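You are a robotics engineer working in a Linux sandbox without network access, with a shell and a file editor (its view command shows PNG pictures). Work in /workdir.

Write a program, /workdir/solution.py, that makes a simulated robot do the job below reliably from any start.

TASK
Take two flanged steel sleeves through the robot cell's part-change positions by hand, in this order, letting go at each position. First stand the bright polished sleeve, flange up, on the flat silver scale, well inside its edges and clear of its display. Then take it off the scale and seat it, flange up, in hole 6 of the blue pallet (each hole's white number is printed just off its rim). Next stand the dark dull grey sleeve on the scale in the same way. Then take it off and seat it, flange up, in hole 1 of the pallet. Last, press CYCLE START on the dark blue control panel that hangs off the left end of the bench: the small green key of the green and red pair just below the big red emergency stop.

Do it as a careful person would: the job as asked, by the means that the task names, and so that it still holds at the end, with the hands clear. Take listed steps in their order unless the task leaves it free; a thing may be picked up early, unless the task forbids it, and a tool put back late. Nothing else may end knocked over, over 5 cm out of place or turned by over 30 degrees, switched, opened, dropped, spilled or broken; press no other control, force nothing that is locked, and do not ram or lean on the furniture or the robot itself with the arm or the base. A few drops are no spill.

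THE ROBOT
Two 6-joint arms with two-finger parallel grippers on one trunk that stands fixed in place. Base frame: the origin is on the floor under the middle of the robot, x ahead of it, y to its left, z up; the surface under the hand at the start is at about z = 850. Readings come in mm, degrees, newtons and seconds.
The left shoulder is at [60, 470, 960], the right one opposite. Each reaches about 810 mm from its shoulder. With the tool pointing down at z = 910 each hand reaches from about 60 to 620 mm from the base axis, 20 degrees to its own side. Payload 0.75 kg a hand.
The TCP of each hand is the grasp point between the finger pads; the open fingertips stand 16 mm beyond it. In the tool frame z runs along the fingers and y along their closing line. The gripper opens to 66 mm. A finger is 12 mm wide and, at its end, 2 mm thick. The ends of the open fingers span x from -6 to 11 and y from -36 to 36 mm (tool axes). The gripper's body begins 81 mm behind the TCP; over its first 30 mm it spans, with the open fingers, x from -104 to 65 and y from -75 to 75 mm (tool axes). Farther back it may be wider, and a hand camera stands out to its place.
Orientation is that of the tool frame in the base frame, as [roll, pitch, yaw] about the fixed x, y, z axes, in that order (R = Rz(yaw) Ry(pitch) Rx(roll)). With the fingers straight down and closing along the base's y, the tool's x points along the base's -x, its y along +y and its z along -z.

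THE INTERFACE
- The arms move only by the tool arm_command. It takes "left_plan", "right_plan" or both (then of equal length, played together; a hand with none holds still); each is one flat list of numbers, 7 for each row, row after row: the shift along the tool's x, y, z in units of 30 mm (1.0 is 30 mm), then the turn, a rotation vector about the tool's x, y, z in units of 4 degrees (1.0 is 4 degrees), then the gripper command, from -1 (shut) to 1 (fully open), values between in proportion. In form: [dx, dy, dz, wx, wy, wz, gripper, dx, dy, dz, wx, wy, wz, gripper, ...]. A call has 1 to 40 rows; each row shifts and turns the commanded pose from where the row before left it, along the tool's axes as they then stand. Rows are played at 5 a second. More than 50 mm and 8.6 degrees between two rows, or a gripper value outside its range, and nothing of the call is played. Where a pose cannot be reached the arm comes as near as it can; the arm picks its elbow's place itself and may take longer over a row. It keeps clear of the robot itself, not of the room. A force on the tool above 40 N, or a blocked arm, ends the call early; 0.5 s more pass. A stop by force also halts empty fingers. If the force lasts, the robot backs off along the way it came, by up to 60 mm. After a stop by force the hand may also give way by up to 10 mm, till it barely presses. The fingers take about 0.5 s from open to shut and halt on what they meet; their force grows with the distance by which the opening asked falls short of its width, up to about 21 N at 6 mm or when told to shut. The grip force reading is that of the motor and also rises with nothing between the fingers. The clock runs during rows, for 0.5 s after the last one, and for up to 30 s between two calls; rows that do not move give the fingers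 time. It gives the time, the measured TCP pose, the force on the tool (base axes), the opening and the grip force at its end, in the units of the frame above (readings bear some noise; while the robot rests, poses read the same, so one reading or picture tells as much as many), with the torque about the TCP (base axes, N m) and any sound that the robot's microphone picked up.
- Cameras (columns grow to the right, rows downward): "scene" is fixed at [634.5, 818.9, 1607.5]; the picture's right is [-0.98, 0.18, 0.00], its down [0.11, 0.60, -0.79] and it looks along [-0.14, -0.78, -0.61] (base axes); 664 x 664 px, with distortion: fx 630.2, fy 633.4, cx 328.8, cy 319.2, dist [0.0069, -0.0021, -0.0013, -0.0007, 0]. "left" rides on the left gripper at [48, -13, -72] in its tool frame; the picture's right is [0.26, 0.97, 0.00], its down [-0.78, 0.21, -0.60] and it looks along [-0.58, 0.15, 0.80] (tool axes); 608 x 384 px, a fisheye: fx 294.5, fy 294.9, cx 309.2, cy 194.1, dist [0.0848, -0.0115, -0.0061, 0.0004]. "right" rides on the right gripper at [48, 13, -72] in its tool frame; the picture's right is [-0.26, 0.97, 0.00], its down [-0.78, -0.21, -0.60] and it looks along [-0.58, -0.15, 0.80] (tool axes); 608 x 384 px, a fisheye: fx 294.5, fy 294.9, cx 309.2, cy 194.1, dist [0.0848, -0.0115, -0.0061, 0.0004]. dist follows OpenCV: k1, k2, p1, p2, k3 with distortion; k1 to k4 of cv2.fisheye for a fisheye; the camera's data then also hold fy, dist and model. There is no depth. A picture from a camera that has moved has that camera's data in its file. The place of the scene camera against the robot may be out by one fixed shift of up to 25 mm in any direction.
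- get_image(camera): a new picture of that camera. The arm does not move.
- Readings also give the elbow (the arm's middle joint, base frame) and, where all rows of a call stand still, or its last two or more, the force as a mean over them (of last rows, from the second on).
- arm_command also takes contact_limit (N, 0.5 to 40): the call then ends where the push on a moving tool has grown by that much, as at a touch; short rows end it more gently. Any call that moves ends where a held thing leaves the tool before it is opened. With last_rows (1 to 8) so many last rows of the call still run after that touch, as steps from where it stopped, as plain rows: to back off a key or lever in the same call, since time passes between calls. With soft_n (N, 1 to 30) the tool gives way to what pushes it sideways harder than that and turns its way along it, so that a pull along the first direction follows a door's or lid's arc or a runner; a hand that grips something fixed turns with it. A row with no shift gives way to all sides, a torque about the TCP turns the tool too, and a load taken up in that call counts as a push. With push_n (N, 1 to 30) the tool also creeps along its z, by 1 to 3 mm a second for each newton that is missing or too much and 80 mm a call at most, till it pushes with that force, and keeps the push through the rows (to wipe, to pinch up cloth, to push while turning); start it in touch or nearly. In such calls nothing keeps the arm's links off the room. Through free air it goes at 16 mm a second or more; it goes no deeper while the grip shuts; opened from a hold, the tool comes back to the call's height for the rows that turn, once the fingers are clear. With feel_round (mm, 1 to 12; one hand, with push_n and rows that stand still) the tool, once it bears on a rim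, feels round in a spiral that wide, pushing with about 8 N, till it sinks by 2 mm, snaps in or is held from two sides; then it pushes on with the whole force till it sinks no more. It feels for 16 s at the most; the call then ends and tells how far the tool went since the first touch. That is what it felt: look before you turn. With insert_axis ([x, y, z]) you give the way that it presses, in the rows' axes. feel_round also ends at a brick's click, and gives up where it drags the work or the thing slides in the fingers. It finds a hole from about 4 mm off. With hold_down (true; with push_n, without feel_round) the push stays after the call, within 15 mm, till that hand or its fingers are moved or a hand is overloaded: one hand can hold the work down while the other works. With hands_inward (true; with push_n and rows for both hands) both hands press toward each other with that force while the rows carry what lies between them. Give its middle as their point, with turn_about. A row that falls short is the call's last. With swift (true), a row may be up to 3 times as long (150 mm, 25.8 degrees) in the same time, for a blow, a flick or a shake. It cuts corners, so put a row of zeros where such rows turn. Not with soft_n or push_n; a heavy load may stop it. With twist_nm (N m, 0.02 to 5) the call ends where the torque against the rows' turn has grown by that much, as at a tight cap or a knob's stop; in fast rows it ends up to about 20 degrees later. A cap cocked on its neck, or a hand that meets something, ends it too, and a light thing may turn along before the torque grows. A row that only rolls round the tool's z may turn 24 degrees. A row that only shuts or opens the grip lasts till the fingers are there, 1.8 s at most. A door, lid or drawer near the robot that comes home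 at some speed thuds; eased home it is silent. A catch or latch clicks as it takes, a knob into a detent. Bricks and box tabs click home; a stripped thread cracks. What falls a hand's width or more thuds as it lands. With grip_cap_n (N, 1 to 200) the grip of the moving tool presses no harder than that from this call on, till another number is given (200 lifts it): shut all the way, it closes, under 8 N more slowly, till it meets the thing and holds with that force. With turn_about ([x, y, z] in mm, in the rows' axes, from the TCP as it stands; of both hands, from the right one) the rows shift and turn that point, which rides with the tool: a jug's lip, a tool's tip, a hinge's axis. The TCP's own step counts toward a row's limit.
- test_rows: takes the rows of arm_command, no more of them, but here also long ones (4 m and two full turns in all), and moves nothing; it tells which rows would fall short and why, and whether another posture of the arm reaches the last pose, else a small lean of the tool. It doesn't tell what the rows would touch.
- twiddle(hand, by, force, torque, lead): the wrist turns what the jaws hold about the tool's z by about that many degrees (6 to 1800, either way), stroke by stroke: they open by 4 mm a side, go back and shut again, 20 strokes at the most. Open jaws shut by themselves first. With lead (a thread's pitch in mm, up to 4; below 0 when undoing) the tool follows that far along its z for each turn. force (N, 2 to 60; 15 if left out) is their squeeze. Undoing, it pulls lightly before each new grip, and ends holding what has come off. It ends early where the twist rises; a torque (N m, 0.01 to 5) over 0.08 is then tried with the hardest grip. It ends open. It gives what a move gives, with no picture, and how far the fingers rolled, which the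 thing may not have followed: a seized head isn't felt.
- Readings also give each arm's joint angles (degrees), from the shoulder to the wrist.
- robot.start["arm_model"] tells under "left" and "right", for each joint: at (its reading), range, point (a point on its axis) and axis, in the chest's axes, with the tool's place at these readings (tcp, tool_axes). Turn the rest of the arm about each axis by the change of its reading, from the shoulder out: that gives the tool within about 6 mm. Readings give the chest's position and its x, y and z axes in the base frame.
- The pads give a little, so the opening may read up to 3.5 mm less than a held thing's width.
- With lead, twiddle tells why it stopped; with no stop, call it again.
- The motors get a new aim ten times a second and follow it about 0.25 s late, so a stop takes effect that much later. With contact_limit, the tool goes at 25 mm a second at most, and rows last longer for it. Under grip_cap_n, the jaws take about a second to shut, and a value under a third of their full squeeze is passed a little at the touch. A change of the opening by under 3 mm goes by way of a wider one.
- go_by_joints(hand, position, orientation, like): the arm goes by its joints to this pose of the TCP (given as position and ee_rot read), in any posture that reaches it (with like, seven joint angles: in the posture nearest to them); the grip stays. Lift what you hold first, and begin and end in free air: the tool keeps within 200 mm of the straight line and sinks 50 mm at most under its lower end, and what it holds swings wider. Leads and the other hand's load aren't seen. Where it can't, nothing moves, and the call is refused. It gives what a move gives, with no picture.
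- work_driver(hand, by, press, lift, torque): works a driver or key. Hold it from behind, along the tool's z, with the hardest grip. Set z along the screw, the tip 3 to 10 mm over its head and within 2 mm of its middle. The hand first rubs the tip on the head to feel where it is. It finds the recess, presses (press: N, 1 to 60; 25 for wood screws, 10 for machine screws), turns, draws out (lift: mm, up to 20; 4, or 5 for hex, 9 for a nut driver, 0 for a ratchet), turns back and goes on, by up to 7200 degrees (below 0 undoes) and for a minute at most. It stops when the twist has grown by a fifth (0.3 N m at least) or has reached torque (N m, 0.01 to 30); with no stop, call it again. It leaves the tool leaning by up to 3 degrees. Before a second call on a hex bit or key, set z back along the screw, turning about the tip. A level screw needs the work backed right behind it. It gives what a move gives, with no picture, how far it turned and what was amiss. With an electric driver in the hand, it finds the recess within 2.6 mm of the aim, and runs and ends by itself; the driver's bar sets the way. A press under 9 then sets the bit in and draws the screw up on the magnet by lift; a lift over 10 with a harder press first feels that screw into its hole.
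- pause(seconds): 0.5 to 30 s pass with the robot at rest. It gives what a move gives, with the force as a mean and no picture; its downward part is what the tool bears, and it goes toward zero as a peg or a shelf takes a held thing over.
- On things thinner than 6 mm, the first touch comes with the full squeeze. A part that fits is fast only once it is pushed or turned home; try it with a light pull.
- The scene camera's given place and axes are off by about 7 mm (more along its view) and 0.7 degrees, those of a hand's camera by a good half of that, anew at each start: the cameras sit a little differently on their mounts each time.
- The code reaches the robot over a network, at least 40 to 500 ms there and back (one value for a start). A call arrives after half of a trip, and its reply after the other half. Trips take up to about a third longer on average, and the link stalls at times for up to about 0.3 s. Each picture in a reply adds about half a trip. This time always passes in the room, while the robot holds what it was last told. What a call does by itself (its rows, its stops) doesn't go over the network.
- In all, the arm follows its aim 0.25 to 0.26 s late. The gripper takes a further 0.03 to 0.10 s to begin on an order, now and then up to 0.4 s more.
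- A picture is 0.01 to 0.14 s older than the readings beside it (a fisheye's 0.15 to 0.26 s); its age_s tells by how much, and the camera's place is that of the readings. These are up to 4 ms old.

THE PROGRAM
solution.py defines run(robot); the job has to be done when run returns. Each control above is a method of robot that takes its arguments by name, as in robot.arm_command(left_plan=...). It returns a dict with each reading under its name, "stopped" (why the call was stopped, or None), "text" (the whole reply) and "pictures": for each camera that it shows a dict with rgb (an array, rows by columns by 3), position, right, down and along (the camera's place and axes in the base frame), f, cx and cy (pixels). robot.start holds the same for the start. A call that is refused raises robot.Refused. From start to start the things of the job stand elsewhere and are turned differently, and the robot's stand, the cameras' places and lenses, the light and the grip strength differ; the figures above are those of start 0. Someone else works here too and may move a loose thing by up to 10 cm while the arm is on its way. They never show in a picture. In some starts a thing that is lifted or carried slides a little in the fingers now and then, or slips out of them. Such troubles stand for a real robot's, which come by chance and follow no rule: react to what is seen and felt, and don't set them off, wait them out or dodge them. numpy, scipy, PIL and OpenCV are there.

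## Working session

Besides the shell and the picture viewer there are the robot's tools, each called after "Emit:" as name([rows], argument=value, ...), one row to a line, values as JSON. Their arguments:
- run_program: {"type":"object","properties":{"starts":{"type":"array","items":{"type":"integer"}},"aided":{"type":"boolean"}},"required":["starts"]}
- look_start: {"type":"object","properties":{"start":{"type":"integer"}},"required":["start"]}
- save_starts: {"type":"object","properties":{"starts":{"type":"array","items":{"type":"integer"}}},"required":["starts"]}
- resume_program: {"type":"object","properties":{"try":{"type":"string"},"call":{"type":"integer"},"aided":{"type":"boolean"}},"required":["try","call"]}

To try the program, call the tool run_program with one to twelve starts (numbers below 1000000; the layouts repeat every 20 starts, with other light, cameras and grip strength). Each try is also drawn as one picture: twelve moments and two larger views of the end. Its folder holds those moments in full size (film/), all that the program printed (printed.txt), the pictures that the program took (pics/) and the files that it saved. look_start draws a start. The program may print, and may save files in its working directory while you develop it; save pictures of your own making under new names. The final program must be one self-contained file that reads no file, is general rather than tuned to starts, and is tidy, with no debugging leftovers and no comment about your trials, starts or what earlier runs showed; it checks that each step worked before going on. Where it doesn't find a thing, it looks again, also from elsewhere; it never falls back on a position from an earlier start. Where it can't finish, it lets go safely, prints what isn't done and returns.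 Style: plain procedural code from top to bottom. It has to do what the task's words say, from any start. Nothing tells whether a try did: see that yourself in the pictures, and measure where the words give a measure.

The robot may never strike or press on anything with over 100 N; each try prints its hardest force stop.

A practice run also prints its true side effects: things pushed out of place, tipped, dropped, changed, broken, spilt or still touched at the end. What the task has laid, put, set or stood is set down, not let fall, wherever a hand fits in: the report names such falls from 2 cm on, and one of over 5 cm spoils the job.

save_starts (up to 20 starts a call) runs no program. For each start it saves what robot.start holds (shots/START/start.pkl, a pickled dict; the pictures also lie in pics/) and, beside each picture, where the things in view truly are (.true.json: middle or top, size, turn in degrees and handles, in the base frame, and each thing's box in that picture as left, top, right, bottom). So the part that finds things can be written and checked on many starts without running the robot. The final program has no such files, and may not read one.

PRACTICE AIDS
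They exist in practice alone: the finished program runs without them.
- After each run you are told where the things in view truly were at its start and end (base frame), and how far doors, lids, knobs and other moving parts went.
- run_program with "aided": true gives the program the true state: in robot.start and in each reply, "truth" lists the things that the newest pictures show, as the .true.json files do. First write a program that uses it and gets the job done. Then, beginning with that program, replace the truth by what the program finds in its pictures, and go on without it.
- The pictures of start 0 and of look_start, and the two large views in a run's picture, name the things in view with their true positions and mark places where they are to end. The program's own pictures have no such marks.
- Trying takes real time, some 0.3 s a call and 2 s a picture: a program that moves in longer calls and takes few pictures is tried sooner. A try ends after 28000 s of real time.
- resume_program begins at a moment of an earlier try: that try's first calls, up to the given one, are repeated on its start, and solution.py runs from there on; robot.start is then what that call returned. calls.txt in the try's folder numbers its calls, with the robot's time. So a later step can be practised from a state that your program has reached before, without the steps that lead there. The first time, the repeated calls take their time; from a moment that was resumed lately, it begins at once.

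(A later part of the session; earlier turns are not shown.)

Emit:
run_program(starts=[313,360,361,362,364,365,367,368,369,372], aided=true)

```text
start 313: the program ran to its end; ended at 582 s after 342 calls; force stops 0; side effects: none; picture: runs/044_start313/film.png
truly, at the start (base frame, mm): polished sleeve middle [451.0, 168.0, 881.0], turned -34.0 degrees; bench scale pan top [368.0, -149.0, 868.0], turned -90.0 degrees; pallet nest 6 top [300.0, 3.0, 858.0], turned -90.0 degrees; dull sleeve middle [504.0, 81.0, 881.0], turned -107.0 degrees; pallet nest 1 top [380.0, 159.0, 858.0], turned -90.0 degrees; cycle start key middle [780.0, 374.0, 1118.0], slid to -0.0 (shut 0.0, open 2.0); path clear button middle [540.0, -488.0, 916.0], slid to -0.0 (shut 0.0, open 4.0); path selector middle [555.0, -435.0, 919.0], turned to 40.0 degrees (shut 0.0, open 120.0); fixture key middle [487.0, -240.0, 941.0], turned -90.0 degrees; touch pad five middle [535.0, -340.0, 911.0], slid to -0.0 (shut 0.0, open 5.0); fixture key ring middle [471.0, -240.0, 930.0], turned to 0.0 degrees (shut 0.0, open 360.0); fixture key switch middle [501.0, -240.0, 941.0], turned to -0.0 degrees (shut 0.0, open 90.0); plain spare fixture key middle [471.0, -240.0, 909.0], turned to 0.0 degrees (shut 0.0, open 80.0); bench scale tare button middle [264.0, -204.0, 869.0], slid to -0.0 (shut 0.0, open 2.0); parts pallet middle [340.0, 81.0, 865.0], turned -90.0 degrees; touch pad six middle [655.0, -360.0, 991.0], slid to -0.0 (shut 0.0, open 5.0)
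truly, at the end (base frame, mm): polished sleeve middle [299.0, 4.0, 889.0], turned -52.0 degrees; bench scale pan top [368.0, -149.0, 868.0], turned -90.0 degrees; pallet nest 6 top [300.0, 3.0, 858.0], turned -90.0 degrees; dull sleeve middle [381.0, 156.0, 889.0], turned -108.0 degrees; pallet nest 1 top [380.0, 159.0, 858.0], turned -90.0 degrees; cycle start key middle [780.0, 374.0, 1118.0], slid to -0.0 (shut 0.0, open 2.0); path clear button middle [540.0, -488.0, 916.0], slid to -0.0 (shut 0.0, open 4.0); path selector middle [555.0, -435.0, 919.0], turned to 40.0 degrees (shut 0.0, open 120.0); fixture key middle [487.0, -240.0, 941.0], turned -90.0 degrees; touch pad five middle [535.0, -340.0, 911.0], slid to -0.0 (shut 0.0, open 5.0); plain spare fixture key middle [471.0, -240.0, 909.0], turned to 0.0 degrees (shut 0.0, open 80.0); bench scale tare button middle [264.0, -204.0, 869.0], slid to -0.0 (shut 0.0, open 2.0); touch pad six middle [655.0, -360.0, 991.0], slid to -0.0 (shut 0.0, open 5.0); touch pad three middle [585.0, -240.0, 961.0], slid to -0.0 (shut 0.0, open 5.0); bench scale middle [350.0, -149.0, 859.0], turned -90.0 degrees
truly, parts that move: cycle start key slides from 0 (shut) to 2 (open) mm: -0 at the start, -0 to -0 on the way, -0 at the end; path clear button slides from 0 (shut) to 4 (open) mm: -0 at the start, -0 to -0 on the way, -0 at the end; path selector turns from 0 (shut) to 120 (open) degrees: 40 at the start, 40 to 40 on the way, 40 at the end; touch pad five slides from 0 (shut) to 5 (open) mm: -0 at the start, -0 to -0 on the way, -0 at the end; fixture key ring turns from 0 (shut) to 360 (open) degrees: 0 at the start, 0 to 0 on the way, 0 at the end; fixture key switch turns from 0 (shut) to 90 (open) degrees: -0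 at the start, -0 to -0 on the way, -0 at the end; plain spare fixture key turns from 0 (shut) to 80 (open) degrees: 0 at the start, 0 to 0 on the way, 0 at the end; bench scale tare button slides from 0 (shut) to 2 (open) mm: -0 at the start, -0 to -0 on the way, -0 at the end

start 360: the program ran to its end; ended at 2112 s after 995 calls; force stops 0; side effects: none; picture: runs/044_start360/film.png
truly, at the start (base frame, mm): polished sleeve middle [483.0, 124.0, 881.0], turned -126.0 degrees; bench scale pan top [379.0, -190.0, 868.0], turned -90.0 degrees; pallet nest 6 top [311.0, -38.0, 858.0], turned -90.0 degrees; dull sleeve middle [627.0, 99.0, 881.0], turned -159.0 degrees; pallet nest 1 top [391.0, 118.0, 858.0], turned -90.0 degrees; cycle start key middle [830.0, 374.0, 1118.0], slid to -0.0 (shut 0.0, open 2.0); bench scale tare button middle [275.0, -245.0, 869.0], slid to -0.0 (shut 0.0, open 2.0); path clear button middle [590.0, -488.0, 916.0], slid to -0.0 (shut 0.0, open 4.0); path selector middle [605.0, -435.0, 919.0], turned to 40.0 degrees (shut 0.0, open 120.0); fixture key middle [537.0, -240.0, 941.0], turned -90.0 degrees; fixture key ring middle [521.0, -240.0, 930.0], turned to 0.0 degrees (shut 0.0, open 360.0); touch pad five middle [585.0, -340.0, 911.0], slid to -0.0 (shut 0.0, open 5.0); fixture key switch middle [551.0, -240.0, 941.0], turned to -0.0 degrees (shut 0.0, open 90.0); plain spare fixture key middle [521.0, -240.0, 909.0], turned to 0.0 degrees (shut 0.0, open 80.0); parts pallet middle [351.0, 40.0, 865.0], turned -90.0 degrees; bench scale middle [361.0, -190.0, 859.0], turned -90.0 degrees
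truly, at the end (base frame, mm): polished sleeve middle [311.0, -37.0, 889.0], turned 162.0 degrees; bench scale pan top [379.0, -190.0, 868.0], turned -90.0 degrees; pallet nest 6 top [311.0, -38.0, 858.0], turned -90.0 degrees; dull sleeve middle [392.0, 117.0, 889.0], turned -154.0 degrees; pallet nest 1 top [390.0, 119.0, 858.0], turned -90.0 degrees; cycle start key middle [830.0, 374.0, 1118.0], slid to -0.0 (shut 0.0, open 2.0); bench scale tare button middle [275.0, -245.0, 869.0], slid to -0.0 (shut 0.0, open 2.0); path clear button middle [590.0, -488.0, 916.0], slid to -0.0 (shut 0.0, open 4.0); path selector middle [605.0, -435.0, 919.0], turned to 40.0 degrees (shut 0.0, open 120.0); fixture key middle [537.0, -240.0, 941.0], turned -90.0 degrees; touch pad five middle [585.0, -340.0, 911.0], slid to -0.0 (shut 0.0, open 5.0); fixture key switch middle [551.0, -240.0, 941.0], turned to -0.0 degrees (shut 0.0, open 90.0); plain spare fixture key middle [521.0, -240.0, 909.0], turned to 0.0 degrees (shut 0.0, open 80.0); bench scale middle [361.0, -190.0, 859.0], turned -90.0 degrees
truly, parts that move: cycle start key slides from 0 (shut) to 2 (open) mm: -0 at the start, -0 to -0 on the way, -0 at the end; bench scale tare button slides from 0 (shut) to 2 (open) mm: -0 at the start, -0 to -0 on the way, -0 at the end; path clear button slides from 0 (shut) to 4 (open) mm: -0 at the start, -0 to -0 on the way, -0 at the end; path selector turns from 0 (shut) to 120 (open) degrees: 40 at the start, 40 to 40 on the way, 40 at the end; fixture key ring turns from 0 (shut) to 360 (open) degrees: 0 at the start, 0 to 0 on the way, 0 at the end; touch pad five slides from 0 (shut) to 5 (open) mm: -0 at the start, -0 to -0 on the way, -0 at the end; fixture key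 switch turns from 0 (shut) to 90 (open) degrees: -0 at the start, -0 to -0 on the way, -0 at the end; plain spare fixture key turns from 0 (shut) to 80 (open) degrees: 0 at the start, 0 to 0 on the way, 0 at the end

start 361: the program ran to its end; ended at 1584 s after 872 calls; force stops 0; side effects: none; picture: runs/044_start361/film.png
truly, at the start (base frame, mm): polished sleeve middle [450.0, 53.0, 881.0], turned 16.0 degrees; bench scale pan top [368.0, -176.0, 868.0], turned -90.0 degrees; pallet nest 6 top [300.0, -24.0, 858.0], turned -90.0 degrees; dull sleeve middle [626.0, 37.0, 881.0], turned -142.0 degrees; pallet nest 1 top [380.0, 132.0, 858.0], turned -90.0 degrees; cycle start key middle [780.0, 424.0, 1118.0], slid to -0.0 (shut 0.0, open 2.0); path clear button middle [540.0, -438.0, 916.0], slid to -0.0 (shut 0.0, open 4.0); path selector middle [555.0, -385.0, 919.0], turned to 40.0 degrees (shut 0.0, open 120.0); bench scale tare button middle [264.0, -231.0, 869.0], slid to -0.0 (shut 0.0, open 2.0); touch pad five middle [535.0, -290.0, 911.0], slid to -0.0 (shut 0.0, open 5.0); fixture key middle [487.0, -190.0, 941.0], turned -90.0 degrees; fixture key ring middle [471.0, -190.0, 930.0], turned to 0.0 degrees (shut 0.0, open 360.0); fixture key switch middle [501.0, -190.0, 941.0], turned to -0.0 degrees (shut 0.0, open 90.0); plain spare fixture key middle [471.0, -190.0, 909.0], turned to 0.0 degrees (shut 0.0, open 80.0); bench scale middle [350.0, -176.0, 859.0], turned -90.0 degrees; touch pad six middle [655.0, -310.0, 991.0], slid to -0.0 (shut 0.0, open 5.0)
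truly, at the end (base frame, mm): polished sleeve middle [298.0, -15.0, 889.0], turned 137.0 degrees; bench scale pan top [368.0, -176.0, 868.0], turned -90.0 degrees; pallet nest 6 top [298.0, -17.0, 858.0], turned -87.0 degrees; dull sleeve middle [370.0, 141.0, 889.0], turned -55.0 degrees; pallet nest 1 top [370.0, 143.0, 858.0], turned -87.0 degrees; path clear button middle [540.0, -438.0, 916.0], slid to -0.0 (shut 0.0, open 4.0); path selector middle [555.0, -385.0, 919.0], turned to 40.0 degrees (shut 0.0, open 120.0); bench scale tare button middle [264.0, -231.0, 869.0], slid to -0.0 (shut 0.0, open 2.0); touch pad five middle [535.0, -290.0, 911.0], slid to -0.0 (shut 0.0, open 5.0); fixture key middle [487.0, -190.0, 941.0], turned -90.0 degrees; fixture key switch middle [501.0, -190.0, 941.0], turned to -0.0 degrees (shut 0.0, open 90.0); plain spare fixture key middle [471.0, -190.0, 909.0], turned to 0.0 degrees (shut 0.0, open 80.0); bench scale middle [350.0, -176.0, 859.0], turned -90.0 degrees; touch pad six middle [655.0, -310.0, 991.0], slid to -0.0 (shut 0.0, open 5.0); control emergency stop middle [745.0, 421.0, 1192.0], slid to 0.0 (shut 0.0, open 6.0); touch pad three middle [585.0, -190.0, 961.0], slid to -0.0 (shut 0.0, open 5.0)
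truly, parts that move: cycle start key slides from 0 (shut) to 2 (open) mm: -0 at the start, -0 to -0 on the way, -0 at the end; path clear button slides from 0 (shut) to 4 (open) mm: -0 at the start, -0 to -0 on the way, -0 at the end; path selector turns from 0 (shut) to 120 (open) degrees: 40 at the start, 40 to 40 on the way, 40 at the end; bench scale tare button slides from 0 (shut) to 2 (open) mm: -0 at the start, -0 to -0 on the way, -0 at the end; touch pad five slides from 0 (shut) to 5 (open) mm: -0 at the start, -0 to -0 on the way, -0 at the end; fixture key ring turns from 0 (shut) to 360 (open) degrees: 0 at the start, 0 to 0 on the way, 0 at the end; fixture key switch turns from 0 (shut) to 90 (open) degrees: -0 at the start, -0 to -0 on the way, -0 at the end; plain spare fixture key turns from 0 (shut) to 80 (open) degrees: 0 at the start, 0 to 0 on the way, 0 at the end

start 362: the program ran to its end; ended at 1734 s after 1020 calls; force stops 0; side effects: none; picture: runs/044_start362/film.png
truly, at the start (base frame, mm): polished sleeve middle [491.0, 56.0, 881.0], turned -9.0 degrees; bench scale pan top [370.0, -240.0, 868.0], turned -90.0 degrees; pallet nest 6 top [302.0, -88.0, 858.0], turned -90.0 degrees; dull sleeve middle [615.0, -20.0, 881.0], turned -117.0 degrees; pallet nest 1 top [382.0, 68.0, 858.0], turned -90.0 degrees; cycle start key middle [830.0, 324.0, 1118.0], slid to -0.0 (shut 0.0, open 2.0); bench scale tare button middle [266.0, -295.0, 869.0], slid to -0.0 (shut 0.0, open 2.0); fixture key middle [537.0, -290.0, 941.0], turned -90.0 degrees; fixture key ring middle [521.0, -290.0, 930.0], turned to 0.0 degrees (shut 0.0, open 360.0); fixture key switch middle [551.0, -290.0, 941.0], turned to -0.0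 degrees (shut 0.0, open 90.0); plain spare fixture key middle [521.0, -290.0, 909.0], turned to 0.0 degrees (shut 0.0, open 80.0); bench scale middle [352.0, -240.0, 859.0], turned -90.0 degrees; path clear button middle [590.0, -538.0, 916.0], slid to -0.0 (shut 0.0, open 4.0); touch pad five middle [585.0, -390.0, 911.0], slid to -0.0 (shut 0.0, open 5.0); path selector middle [605.0, -485.0, 919.0], turned to 40.0 degrees (shut 0.0, open 120.0); touch pad three middle [635.0, -290.0, 961.0], slid to -0.0 (shut 0.0, open 5.0)
truly, at the end (base frame, mm): polished sleeve middle [302.0, -85.0, 889.0], turned 154.0 degrees; bench scale pan top [370.0, -240.0, 868.0], turned -90.0 degrees; pallet nest 6 top [302.0, -87.0, 858.0], turned -90.0 degrees; dull sleeve middle [383.0, 68.0, 889.0], turned -132.0 degrees; pallet nest 1 top [382.0, 69.0, 858.0], turned -90.0 degrees; bench scale tare button middle [266.0, -295.0, 869.0], slid to -0.0 (shut 0.0, open 2.0); fixture key middle [537.0, -290.0, 941.0], turned -90.0 degrees; fixture key ring middle [521.0, -290.0, 930.0], turned to 0.0 degrees (shut 0.0, open 360.0); fixture key switch middle [551.0, -290.0, 941.0], turned to -0.0 degrees (shut 0.0, open 90.0); plain spare fixture key middle [521.0, -290.0, 909.0], turned to 0.0 degrees (shut 0.0, open 80.0); bench scale middle [352.0, -240.0, 859.0], turned -90.0 degrees; path clear button middle [590.0, -538.0, 916.0], slid to -0.0 (shut 0.0, open 4.0); touch pad five middle [585.0, -390.0, 911.0], slid to -0.0 (shut 0.0, open 5.0); path selector middle [605.0, -485.0, 919.0], turned to 40.0 degrees (shut 0.0, open 120.0); touch pad three middle [635.0, -290.0, 961.0], slid to -0.0 (shut 0.0, open 5.0); touch pad six middle [705.0, -410.0, 991.0], slid to -0.0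 (shut 0.0, open 5.0)
truly, parts that move: cycle start key slides from 0 (shut) to 2 (open) mm: -0 at the start, -0 to -0 on the way, -0 at the end; bench scale tare button slides from 0 (shut) to 2 (open) mm: -0 at the start, -0 to -0 on the way, -0 at the end; fixture key ring turns from 0 (shut) to 360 (open) degrees: 0 at the start, 0 to 0 on the way, 0 at the end; fixture key switch turns from 0 (shut) to 90 (open) degrees: -0 at the start, -0 to -0 on the way, -0 at the end; plain spare fixture key turns from 0 (shut) to 80 (open) degrees: 0 at the start, 0 to 0 on the way, 0 at the end; path clear button slides from 0 (shut) to 4 (open) mm: -0 at the start, -0 to -0 on the way, -0 at the end; touch pad five slides from 0 (shut) to 5 (open) mm: -0 at the start, -0 to -0 on the way, -0 at the end; path selector turns from 0 (shut) to 120 (open) degrees: 40 at the start, 40 to 40 on the way, 40 at the end

start 364: the program ran to its end; ended at 1766 s after 960 calls; force stops 0; side effects: none; picture: runs/044_start364/film.png
truly, at the start (base frame, mm): polished sleeve middle [412.0, 131.0, 881.0], turned -147.0 degrees; bench scale pan top [368.0, -262.0, 868.0], turned -90.0 degrees; pallet nest 6 top [300.0, -110.0, 858.0], turned -90.0 degrees; dull sleeve middle [491.0, 14.0, 881.0], turned -54.0 degrees; pallet nest 1 top [380.0, 46.0, 858.0], turned -90.0 degrees; cycle start key middle [780.0, 374.0, 1118.0], slid to -0.0 (shut 0.0, open 2.0); bench scale tare button middle [264.0, -317.0, 869.0], slid to -0.0 (shut 0.0, open 2.0); path clear button middle [540.0, -488.0, 916.0], slid to -0.0 (shut 0.0, open 4.0); path selector middle [555.0, -435.0, 919.0], turned to 40.0 degrees (shut 0.0, open 120.0); fixture key middle [487.0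, -240.0, 941.0], turned -90.0 degrees; touch pad five middle [535.0, -340.0, 911.0], slid to -0.0 (shut 0.0, open 5.0); bench scale middle [350.0, -262.0, 859.0], turned -90.0 degrees; plain spare fixture key middle [471.0, -240.0, 909.0], turned to 0.0 degrees (shut 0.0, open 80.0); touch pad six middle [655.0, -360.0, 991.0], slid to -0.0 (shut 0.0, open 5.0); touch pad three middle [585.0, -240.0, 961.0], slid to -0.0 (shut 0.0, open 5.0)
truly, at the end (base frame, mm): polished sleeve middle [300.0, -109.0, 889.0], turned -108.0 degrees; bench scale pan top [368.0, -262.0, 868.0], turned -90.0 degrees; pallet nest 6 top [300.0, -110.0, 858.0], turned -90.0 degrees; dull sleeve middle [381.0, 49.0, 889.0], turned -74.0 degrees; pallet nest 1 top [380.0, 46.0, 858.0], turned -90.0 degrees; cycle start key middle [780.0, 374.0, 1118.0], slid to -0.0 (shut 0.0, open 2.0); bench scale tare button middle [264.0, -317.0, 869.0], slid to -0.0 (shut 0.0, open 2.0); path clear button middle [540.0, -488.0, 916.0], slid to -0.0 (shut 0.0, open 4.0); path selector middle [555.0, -435.0, 919.0], turned to 40.0 degrees (shut 0.0, open 120.0); fixture key middle [487.0, -240.0, 941.0], turned -90.0 degrees; touch pad five middle [535.0, -340.0, 911.0], slid to -0.0 (shut 0.0, open 5.0); bench scale middle [350.0, -262.0, 859.0], turned -90.0 degrees; fixture key switch middle [501.0, -240.0, 941.0], turned to -0.0 degrees (shut 0.0, open 90.0); plain spare fixture key middle [471.0, -240.0, 909.0], turned to 0.0 degrees (shut 0.0, open 80.0); touch pad six middle [655.0, -360.0, 991.0], slid to -0.0 (shut 0.0, open 5.0); touch pad three middle [585.0, -240.0, 961.0], slid to -0.0 (shut 0.0, open 5.0)
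truly, parts that move: cycle start key slides from 0 (shut) to 2 (open) mm: -0 at the start, -0 to -0 on the way, -0 at the end; bench scale tare button slides from 0 (shut) to 2 (open) mm: -0 at the start, -0 to -0 on the way, -0 at the end; path clear button slides from 0 (shut) to 4 (open) mm: -0 at the start, -0 to -0 on the way, -0 at the end; path selector turns from 0 (shut) to 120 (open) degrees: 40 at the start, 40 to 40 on the way, 40 at the end; touch pad five slides from 0 (shut) to 5 (open) mm: -0 at the start, -0 to -0 on the way, -0 at the end; plain spare fixture key turns from 0 (shut) to 80 (open) degrees: 0 at the start, 0 to 0 on the way, 0 at the end; touch pad six slides from 0 (shut) to 5 (open) mm: -0 at the start, -0 to -0 on the way, -0 at the end; touch pad three slides from 0 (shut) to 5 (open) mm: -0 at the start, -0 to -0 on the way, -0 at the end

start 365: the program ran to its end; ended at 1321 s after 638 calls; force stops 0; side effects: none; picture: runs/044_start365/film.png
truly, at the start (base frame, mm): polished sleeve middle [534.0, 178.0, 881.0], turned -166.0 degrees; bench scale pan top [418.0, -195.0, 868.0], turned -90.0 degrees; pallet nest 6 top [350.0, -43.0, 858.0], turned -90.0 degrees; dull sleeve middle [616.0, 57.0, 881.0], turned 88.0 degrees; pallet nest 1 top [430.0, 113.0, 858.0], turned -90.0 degrees; cycle start key middle [830.0, 424.0, 1118.0], slid to -0.0 (shut 0.0, open 2.0); bench scale tare button middle [314.0, -250.0, 869.0], slid to -0.0 (shut 0.0, open 2.0); path clear button middle [590.0, -438.0, 916.0], slid to -0.0 (shut 0.0, open 4.0); path selector middle [605.0, -385.0, 919.0], turned to 40.0 degrees (shut 0.0, open 120.0); bench scale middle [400.0, -195.0, 859.0], turned -90.0 degrees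; touch pad five middle [585.0, -290.0, 911.0], slid to -0.0 (shut 0.0, open 5.0); fixture key middle [537.0, -190.0, 941.0], turned -90.0 degrees; plain spare fixture key middle [521.0, -190.0, 909.0], turned to 0.0 degrees (shut 0.0, open 80.0)
truly, at the end (base frame, mm): polished sleeve middle [557.0, 65.0, 874.0], turned -41.0 degrees; bench scale pan top [418.0, -195.0, 868.0], turned -90.0 degrees; pallet nest 6 top [350.0, -43.0, 858.0], turned -90.0 degrees; dull sleeve middle [616.0, 57.0, 881.0], turned 88.0 degrees; pallet nest 1 top [430.0, 113.0, 858.0], turned -90.0 degrees; cycle start key middle [830.0, 424.0, 1118.0], slid to -0.0 (shut 0.0, open 2.0); bench scale tare button middle [314.0, -250.0, 869.0], slid to -0.0 (shut 0.0, open 2.0); path clear button middle [590.0, -438.0, 916.0], slid to -0.0 (shut 0.0, open 4.0); path selector middle [605.0, -385.0, 919.0], turned to 40.0 degrees (shut 0.0, open 120.0); bench scale middle [400.0, -195.0, 859.0], turned -90.0 degrees; touch pad five middle [585.0, -290.0, 911.0], slid to -0.0 (shut 0.0, open 5.0); fixture key middle [537.0, -190.0, 941.0], turned -90.0 degrees; fixture key switch middle [551.0, -190.0, 941.0], turned to -0.0 degrees (shut 0.0, open 90.0); plain spare fixture key middle [521.0, -190.0, 909.0], turned to 0.0 degrees (shut 0.0, open 80.0)
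truly, parts that move: cycle start key slides from 0 (shut) to 2 (open) mm: -0 at the start, -0 to -0 on the way, -0 at the end; bench scale tare button slides from 0 (shut) to 2 (open) mm: -0 at the start, -0 to -0 on the way, -0 at the end; path clear button slides from 0 (shut) to 4 (open) mm: -0 at the start, -0 to -0 on the way, -0 at the end; path selector turns from 0 (shut) to 120 (open) degrees: 40 at the start, 40 to 40 on the way, 40 at the end; touch pad five slides from 0 (shut) to 5 (open) mm: -0 at the start, -0 to -0 on the way, -0 at the end; plain spare fixture key turns from 0 (shut) to 80 (open) degrees: 0 at the start, 0 to 0 on the way, 0 at the end; touch pad one slides from 0 (shut) to 5 (open) mm: -0 at the start, -0 to -0 on the way, -0 at the end; touch pad three slides from 0 (shut) to 5 (open) mm: -0 at the start, -0 to -0 on the way, -0 at the end
Stopped, because a sleeve was found neither standing nor lying where a hand can pick it up. Not done: stand the polished sleeve on the scale; seat the polished sleeve in hole 6; stand the dull sleeve on the scale; seat the dull sleeve in hole 1; check both seats; press CYCLE START.

start 367: the program ran to its end; ended at 1727 s after 862 calls; force stops 0; side effects: raw on the floor; picture: runs/044_start367/film.png
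truly, at the start (base frame, mm): polished sleeve middle [510.0, 114.0, 881.0], turned -44.0 degrees; bench scale pan top [418.0, -209.0, 868.0], turned -90.0 degrees; pallet nest 6 top [350.0, -57.0, 858.0], turned -90.0 degrees; dull sleeve middle [606.0, 79.0, 881.0], turned -146.0 degrees; pallet nest 1 top [430.0, 99.0, 858.0], turned -90.0 degrees; cycle start key middle [830.0, 324.0, 1118.0], slid to -0.0 (shut 0.0, open 2.0); bench scale tare button middle [314.0, -264.0, 869.0], slid to -0.0 (shut 0.0, open 2.0); fixture key middle [537.0, -290.0, 941.0], turned -90.0 degrees; fixture key switch middle [551.0, -290.0, 941.0], turned to -0.0 degrees (shut 0.0, open 90.0); plain spare fixture key middle [521.0, -290.0, 909.0], turned to 0.0 degrees (shut 0.0, open 80.0); path clear button middle [590.0, -538.0, 916.0], slid to -0.0 (shut 0.0, open 4.0); touch pad five middle [585.0, -390.0, 911.0], slid to -0.0 (shut 0.0, open 5.0); path selector middle [605.0, -485.0, 919.0], turned to 40.0 degrees (shut 0.0, open 120.0); bench scale middle [400.0, -209.0, 859.0], turned -90.0 degrees; touch pad three middle [635.0, -290.0, 961.0], slid to -0.0 (shut 0.0, open 5.0); touch pad six middle [705.0, -410.0, 991.0], slid to -0.0 (shut 0.0, open 5.0)
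truly, at the end (base frame, mm): polished sleeve middle [349.0, -55.0, 889.0], turned -65.0 degrees; bench scale pan top [418.0, -209.0, 868.0], turned -90.0 degrees; pallet nest 6 top [350.0, -57.0, 858.0], turned -90.0 degrees; dull sleeve middle [557.0, 366.0, 24.0], turned -56.0 degrees; pallet nest 1 top [430.0, 99.0, 858.0], turned -90.0 degrees; cycle start key middle [830.0, 324.0, 1118.0], slid to -0.0 (shut 0.0, open 2.0); bench scale tare button middle [314.0, -264.0, 869.0], slid to -0.0 (shut 0.0, open 2.0); fixture key middle [537.0, -290.0, 941.0], turned -90.0 degrees; fixture key switch middle [551.0, -290.0, 941.0], turned to -0.0 degrees (shut 0.0, open 90.0); plain spare fixture key middle [521.0, -290.0, 909.0], turned to 0.0 degrees (shut 0.0, open 80.0); path clear button middle [590.0, -538.0, 916.0], slid to -0.0 (shut 0.0, open 4.0); touch pad five middle [585.0, -390.0, 911.0], slid to -0.0 (shut 0.0, open 5.0); path selector middle [605.0, -485.0, 919.0], turned to 40.0 degrees (shut 0.0, open 120.0); bench scale middle [400.0, -209.0, 859.0], turned -90.0 degrees; touch pad three middle [635.0, -290.0, 961.0], slid to -0.0 (shut 0.0, open 5.0); touch pad six middle [705.0, -410.0, 991.0], slid to -0.0 (shut 0.0, open 5.0)
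truly, parts that move: cycle start key slides from 0 (shut) to 2 (open) mm: -0 at the start, -0 to -0 on the way, -0 at the end; bench scale tare button slides from 0 (shut) to 2 (open) mm: -0 at the start, -0 to -0 on the way, -0 at the end; fixture key switch turns from 0 (shut) to 90 (open) degrees: -0 at the start, -0 to -0 on the way, -0 at the end; plain spare fixture key turns from 0 (shut) to 80 (open) degrees: 0 at the start, 0 to 0 on the way, 0 at the end; path clear button slides from 0 (shut) to 4 (open) mm: -0 at the start, -0 to -0 on the way, -0 at the end; touch pad five slides from 0 (shut) to 5 (open) mm: -0 at the start, -0 to -0 on the way, -0 at the end; path selector turns from 0 (shut) to 120 (open) degrees: 40 at the start, 40 to 40 on the way, 40 at the end; touch pad three slides from 0 (shut) to 5 (open) mm: -0 at the start, -0 to -0 on the way, -0 at the end
Stopped, because a sleeve was found neither standing nor lying where a hand can pick it up. Not done: stand the dull sleeve on the scale; seat the dull sleeve in hole 1; check both seats; press CYCLE START.

start 368: the program ran to its end; ended at 2130 s after 1097 calls; force stops 0; side effects: none; picture: runs/044_start368/film.png
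truly, at the start (base frame, mm): polished sleeve middle [428.0, 177.0, 881.0], turned 76.0 degrees; bench scale pan top [418.0, -254.0, 868.0], turned -90.0 degrees; pallet nest 6 top [350.0, -102.0, 858.0], turned -90.0 degrees; dull sleeve middle [618.0, -24.0, 881.0], turned 148.0 degrees; pallet nest 1 top [430.0, 54.0, 858.0], turned -90.0 degrees; cycle start key middle [830.0, 374.0, 1118.0], slid to -0.0 (shut 0.0, open 2.0); bench scale tare button middle [314.0, -309.0, 869.0], slid to -0.0 (shut 0.0, open 2.0); path clear button middle [590.0, -488.0, 916.0], slid to -0.0 (shut 0.0, open 4.0); bench scale middle [400.0, -254.0, 859.0], turned -90.0 degrees; path selector middle [605.0, -435.0, 919.0], turned to 40.0 degrees (shut 0.0, open 120.0); fixture key middle [537.0, -240.0, 941.0], turned -90.0 degrees; touch pad five middle [585.0, -340.0, 911.0], slid to -0.0 (shut 0.0, open 5.0); plain spare fixture key middle [521.0, -240.0, 909.0], turned to 0.0 degrees (shut 0.0, open 80.0)
truly, at the end (base frame, mm): polished sleeve middle [349.0, -101.0, 889.0], turned -68.0 degrees; bench scale pan top [418.0, -255.0, 868.0], turned -90.0 degrees; pallet nest 6 top [350.0, -102.0, 858.0], turned -90.0 degrees; dull sleeve middle [400.0, -149.0, 897.0], turned -147.0 degrees; pallet nest 1 top [430.0, 54.0, 858.0], turned -90.0 degrees; cycle start key middle [830.0, 374.0, 1118.0], slid to -0.0 (shut 0.0, open 2.0); bench scale tare button middle [314.0, -310.0, 869.0], slid to -0.0 (shut 0.0, open 2.0); path clear button middle [590.0, -488.0, 916.0], slid to -0.0 (shut 0.0, open 4.0); bench scale middle [400.0, -255.0, 859.0], turned -90.0 degrees; path selector middle [605.0, -435.0, 919.0], turned to 40.0 degrees (shut 0.0, open 120.0); fixture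 key middle [537.0, -240.0, 941.0], turned -90.0 degrees; fixture key ring middle [521.0, -240.0, 930.0], turned to 0.0 degrees (shut 0.0, open 360.0); touch pad five middle [585.0, -340.0, 911.0], slid to -0.0 (shut 0.0, open 5.0); fixture key switch middle [551.0, -240.0, 941.0], turned to -0.0 degrees (shut 0.0, open 90.0); plain spare fixture key middle [521.0, -240.0, 909.0], turned to 0.0 degrees (shut 0.0, open 80.0)
truly, parts that move: cycle start key slides from 0 (shut) to 2 (open) mm: -0 at the start, -0 to -0 on the way, -0 at the end; bench scale tare button slides from 0 (shut) to 2 (open) mm: -0 at the start, -0 to -0 on the way, -0 at the end; path clear button slides from 0 (shut) to 4 (open) mm: -0 at the start, -0 to -0 on the way, -0 at the end; path selector turns from 0 (shut) to 120 (open) degrees: 40 at the start, 40 to 40 on the way, 40 at the end; touch pad five slides from 0 (shut) to 5 (open) mm: -0 at the start, -0 to -0 on the way, -0 at the end; plain spare fixture key turns from 0 (shut) to 80 (open) degrees: 0 at the start, 0 to 0 on the way, 0 at the end; touch pad one slides from 0 (shut) to 5 (open) mm: -0 at the start, -0 to -0 on the way, -0 at the end; touch pad three slides from 0 (shut) to 5 (open) mm: -0 at the start, -0 to -0 on the way, -0 at the end
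Stopped, because a sleeve was found neither standing nor lying where a hand can pick it up. Not done: seat the dull sleeve in hole 1; check both seats; press CYCLE START.

start 369: the program ran to its end; ended at 3099 s after 1562 calls; force stops 0; side effects: none; picture: runs/044_start369/film.png
truly, at the start (base frame, mm): polished sleeve middle [380.0, 174.0, 889.0], turned -90.0 degrees; bench scale pan top [368.0, -134.0, 868.0], turned -90.0 degrees; pallet nest 6 top [300.0, 18.0, 858.0], turned -90.0 degrees; dull sleeve middle [489.0, 110.0, 881.0], turned 146.0 degrees; cycle start key middle [780.0, 374.0, 1118.0], slid to -0.0 (shut 0.0, open 2.0); path clear button middle [540.0, -488.0, 916.0], slid to -0.0 (shut 0.0, open 4.0); path selector middle [555.0, -435.0, 919.0], turned to 40.0 degrees (shut 0.0, open 120.0); fixture key middle [487.0, -240.0, 941.0], turned -90.0 degrees; touch pad five middle [535.0, -340.0, 911.0], slid to -0.0 (shut 0.0, open 5.0); fixture key ring middle [471.0, -240.0, 930.0], turned to 0.0 degrees (shut 0.0, open 360.0); fixture key switch middle [501.0, -240.0, 941.0], turned to -0.0 degrees (shut 0.0, open 90.0); plain spare fixture key middle [471.0, -240.0, 909.0], turned to 0.0 degrees (shut 0.0, open 80.0); bench scale tare button middle [264.0, -189.0, 869.0], slid to -0.0 (shut 0.0, open 2.0); touch pad six middle [655.0, -360.0, 991.0], slid to -0.0 (shut 0.0, open 5.0); parts pallet middle [340.0, 96.0, 865.0], turned -90.0 degrees; touch pad three middle [585.0, -240.0, 961.0], slid to -0.0 (shut 0.0, open 5.0)
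truly, at the end (base frame, mm): polished sleeve middle [299.0, 21.0, 889.0], turned 104.0 degrees; bench scale pan top [368.0, -134.0, 868.0], turned -90.0 degrees; pallet nest 6 top [300.0, 19.0, 858.0], turned -90.0 degrees; dull sleeve middle [367.0, -54.0, 888.0], turned 152.0 degrees; pallet nest 1 top [380.0, 175.0, 858.0], turned -90.0 degrees; cycle start key middle [780.0, 374.0, 1118.0], slid to -0.0 (shut 0.0, open 2.0); path clear button middle [540.0, -488.0, 916.0], slid to -0.0 (shut 0.0, open 4.0); path selector middle [555.0, -435.0, 919.0], turned to 40.0 degrees (shut 0.0, open 120.0); fixture key middle [487.0, -240.0, 941.0], turned -90.0 degrees; touch pad five middle [535.0, -340.0, 911.0], slid to -0.0 (shut 0.0, open 5.0); fixture key switch middle [501.0, -240.0, 941.0], turned to -0.0 degrees (shut 0.0, open 90.0); bench scale tare button middle [264.0, -189.0, 869.0], slid to -0.0 (shut 0.0, open 2.0); touch pad six middle [655.0, -360.0, 991.0], slid to -0.0 (shut 0.0, open 5.0); touch pad three middle [585.0, -240.0, 961.0], slid to -0.0 (shut 0.0, open 5.0)
truly, parts that move: cycle start key slides from 0 (shut) to 2 (open) mm: -0 at the start, -0 to -0 on the way, -0 at the end; path clear button slides from 0 (shut) to 4 (open) mm: -0 at the start, -0 to -0 on the way, -0 at the end; path selector turns from 0 (shut) to 120 (open) degrees: 40 at the start, 40 to 40 on the way, 40 at the end; touch pad five slides from 0 (shut) to 5 (open) mm: -0 at the start, -0 to -0 on the way, -0 at the end; fixture key ring turns from 0 (shut) to 360 (open) degrees: 0 at the start, 0 to 0 on the way, 0 at the end; fixture key switch turns from 0 (shut) to 90 (open) degrees: -0 at the start, -0 to -0 on the way, -0 at the end; plain spare fixture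 key turns from 0 (shut) to 80 (open) degrees: 0 at the start, 0 to 0 on the way, 0 at the end; bench scale tare button slides from 0 (shut) to 2 (open) mm: -0 at the start, -0 to -0 on the way, -0 at the end
Stopped, because a sleeve was found neither standing nor lying where a hand can pick it up. Not done: seat the dull sleeve in hole 1; check both seats; press CYCLE START.

start 372: the program ran to its end; ended at 1904 s after 1028 calls; force stops 0; side effects: none; picture: runs/044_start372/film.png
truly, at the start (base frame, mm): polished sleeve middle [491.0, 180.0, 881.0], turned -90.0 degrees; bench scale pan top [368.0, -151.0, 868.0], turned -90.0 degrees; pallet nest 6 top [300.0, 1.0, 858.0], turned -90.0 degrees; dull sleeve middle [511.0, -51.0, 881.0], turned -80.0 degrees; pallet nest 1 top [380.0, 157.0, 858.0], turned -90.0 degrees; cycle start key middle [780.0, 374.0, 1118.0], slid to -0.0 (shut 0.0, open 2.0); path clear button middle [540.0, -488.0, 916.0], slid to -0.0 (shut 0.0, open 4.0); path selector middle [555.0, -435.0, 919.0], turned to 40.0 degrees (shut 0.0, open 120.0); fixture key middle [487.0, -240.0, 941.0], turned -90.0 degrees; touch pad five middle [535.0, -340.0, 911.0], slid to -0.0 (shut 0.0, open 5.0); fixture key ring middle [471.0, -240.0, 930.0], turned to 0.0 degrees (shut 0.0, open 360.0); fixture key switch middle [501.0, -240.0, 941.0], turned to -0.0 degrees (shut 0.0, open 90.0); plain spare fixture key middle [471.0, -240.0, 909.0], turned to 0.0 degrees (shut 0.0, open 80.0); parts pallet middle [340.0, 79.0, 865.0], turned -90.0 degrees; bench scale tare button middle [264.0, -206.0, 869.0], slid to -0.0 (shut 0.0, open 2.0); touch pad six middle [655.0, -360.0, 991.0], slid to -0.0 (shut 0.0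, open 5.0)
truly, at the end (base frame, mm): polished sleeve middle [301.0, 2.0, 889.0], turned 14.0 degrees; bench scale pan top [368.0, -151.0, 868.0], turned -90.0 degrees; pallet nest 6 top [300.0, 1.0, 858.0], turned -90.0 degrees; dull sleeve middle [476.0, -77.0, 882.0], turned 160.0 degrees; pallet nest 1 top [380.0, 157.0, 858.0], turned -90.0 degrees; cycle start key middle [780.0, 374.0, 1118.0], slid to -0.0 (shut 0.0, open 2.0); path clear button middle [540.0, -488.0, 916.0], slid to -0.0 (shut 0.0, open 4.0); path selector middle [555.0, -435.0, 919.0], turned to 40.0 degrees (shut 0.0, open 120.0); fixture key middle [487.0, -240.0, 941.0], turned -90.0 degrees; touch pad five middle [535.0, -340.0, 911.0], slid to -0.0 (shut 0.0, open 5.0); fixture key ring middle [471.0, -240.0, 930.0], turned to 0.0 degrees (shut 0.0, open 360.0); fixture key switch middle [501.0, -240.0, 941.0], turned to -0.0 degrees (shut 0.0, open 90.0); plain spare fixture key middle [471.0, -240.0, 909.0], turned to 0.0 degrees (shut 0.0, open 80.0); bench scale tare button middle [264.0, -206.0, 869.0], slid to -0.0 (shut 0.0, open 2.0); touch pad six middle [655.0, -360.0, 991.0], slid to -0.0 (shut 0.0, open 5.0); touch pad three middle [585.0, -240.0, 961.0], slid to -0.0 (shut 0.0, open 5.0)
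truly, parts that move: cycle start key slides from 0 (shut) to 2 (open) mm: -0 at the start, -0 to -0 on the way, -0 at the end; path clear button slides from 0 (shut) to 4 (open) mm: -0 at the start, -0 to -0 on the way, -0 at the end; path selector turns from 0 (shut) to 120 (open) degrees: 40 at the start, 40 to 40 on the way, 40 at the end; touch pad five slides from 0 (shut) to 5 (open) mm: -0 at the start, -0 to -0 on the way, -0 at the end; fixture key ring turns from 0 (shut) to 360 (open) degrees: 0 at the start, 0 to 0 on the way, 0 at the end; fixture key switch turns from 0 (shut) to 90 (open) degrees: -0 at the start, -0 to -0 on the way, -0 at the end; plain spare fixture key turns from 0 (shut) to 80 (open) degrees: 0 at the start, 0 to 0 on the way, 0 at the end; bench scale tare button slides from 0 (shut) to 2 (open) mm: -0 at the start, -0 to -0 on the way, -0 at the end
Stopped, because a sleeve was found neither standing nor lying where a hand can pick it up. Not done: seat the dull sleeve in hole 1; check both seats; press CYCLE START.
```

```bash
cd /workdir && ls && ls dev runs | head -100 && cat dev/build.sh && wc -l dev/{vis,vis2,vis3,mot,job}.py && cat dev/ev2.sh
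```

```text
dev
pics
runs
shots
solution.py
start0
dev:
build.sh
cams.py
chk.py
dbg.py
ev.sh
ev2.sh
exp1.py
exp10.py
exp11.py
exp12.py
exp13.py
exp14.py
exp2.py
exp3.py
exp4.py
exp5.py
exp6.py
exp7.py
exp8.py
exp9.py
fing.pkl
fing.py
fing2.py
fk.py
fr.py
fr2.py
fr3.py
geo.py
job.py
job_old.py
job_v7a.py
jq.py
kf.py
kin.pkl
kin.py
kw.py
last_solution.py
ld.py
lg.sh
lie.py
lint.py
ln.sh
lw.py
m0.png
m1.png
m2.png
m2s.png
m3.png
m3s.png
m4.png
m4s.png
mont.py
mot.py
mot_old.py
rv.py
sheet.py
sm.py
t1.py
t10.py
t11.py
t12.py
t13.py
t14.py
t15.py
t16.py
t17.py
t18.py
t19.py
t2.py
t20.py
t21.py
t22.py
t23.py
t24.py
t26.py
t3.py
t30.py
t31.py
t32.py
t33.py
t34.py
t35.py
t4.py
t5.py
t6.py
t7.py
t8.py
t9.py
tr.py
v1
v2
v3
v4
v5
v6
v7
v8
vis.py
vis2.py
#!/bin/sh
# build.sh        -> solution.py with logging;  build.sh final -> without
cd /workdir
if [ "$1" = final ]; then cat dev/vis.py dev/vis2.py dev/vis3.py dev/mot.py dev/job.py | grep -v '# DBG$' > solution.py
else cat dev/vis.py dev/vis2.py dev/vis3.py dev/dbg.py dev/mot.py dev/job.py > solution.py; fi
python3 dev/lint.py; python3 -c "import ast;ast.parse(open('solution.py').read())"
  376 dev/vis.py
  122 dev/vis2.py
   78 dev/vis3.py
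  230 dev/mot.py
  930 dev/job.py
 1736 total
#!/bin/sh
for d in "$@"; do echo "== $d"; grep -n "EVENT\|STOPPED\|SHORT" $d/log.txt | sed "s/EVENT //; s/  */ /g; s/\[ /[/g; s/ \]/]/g; s/\.0\([],]\)/\1/g; s/'//g; s/stopped in row [0-9]* //" | cut -c1-105; done
```

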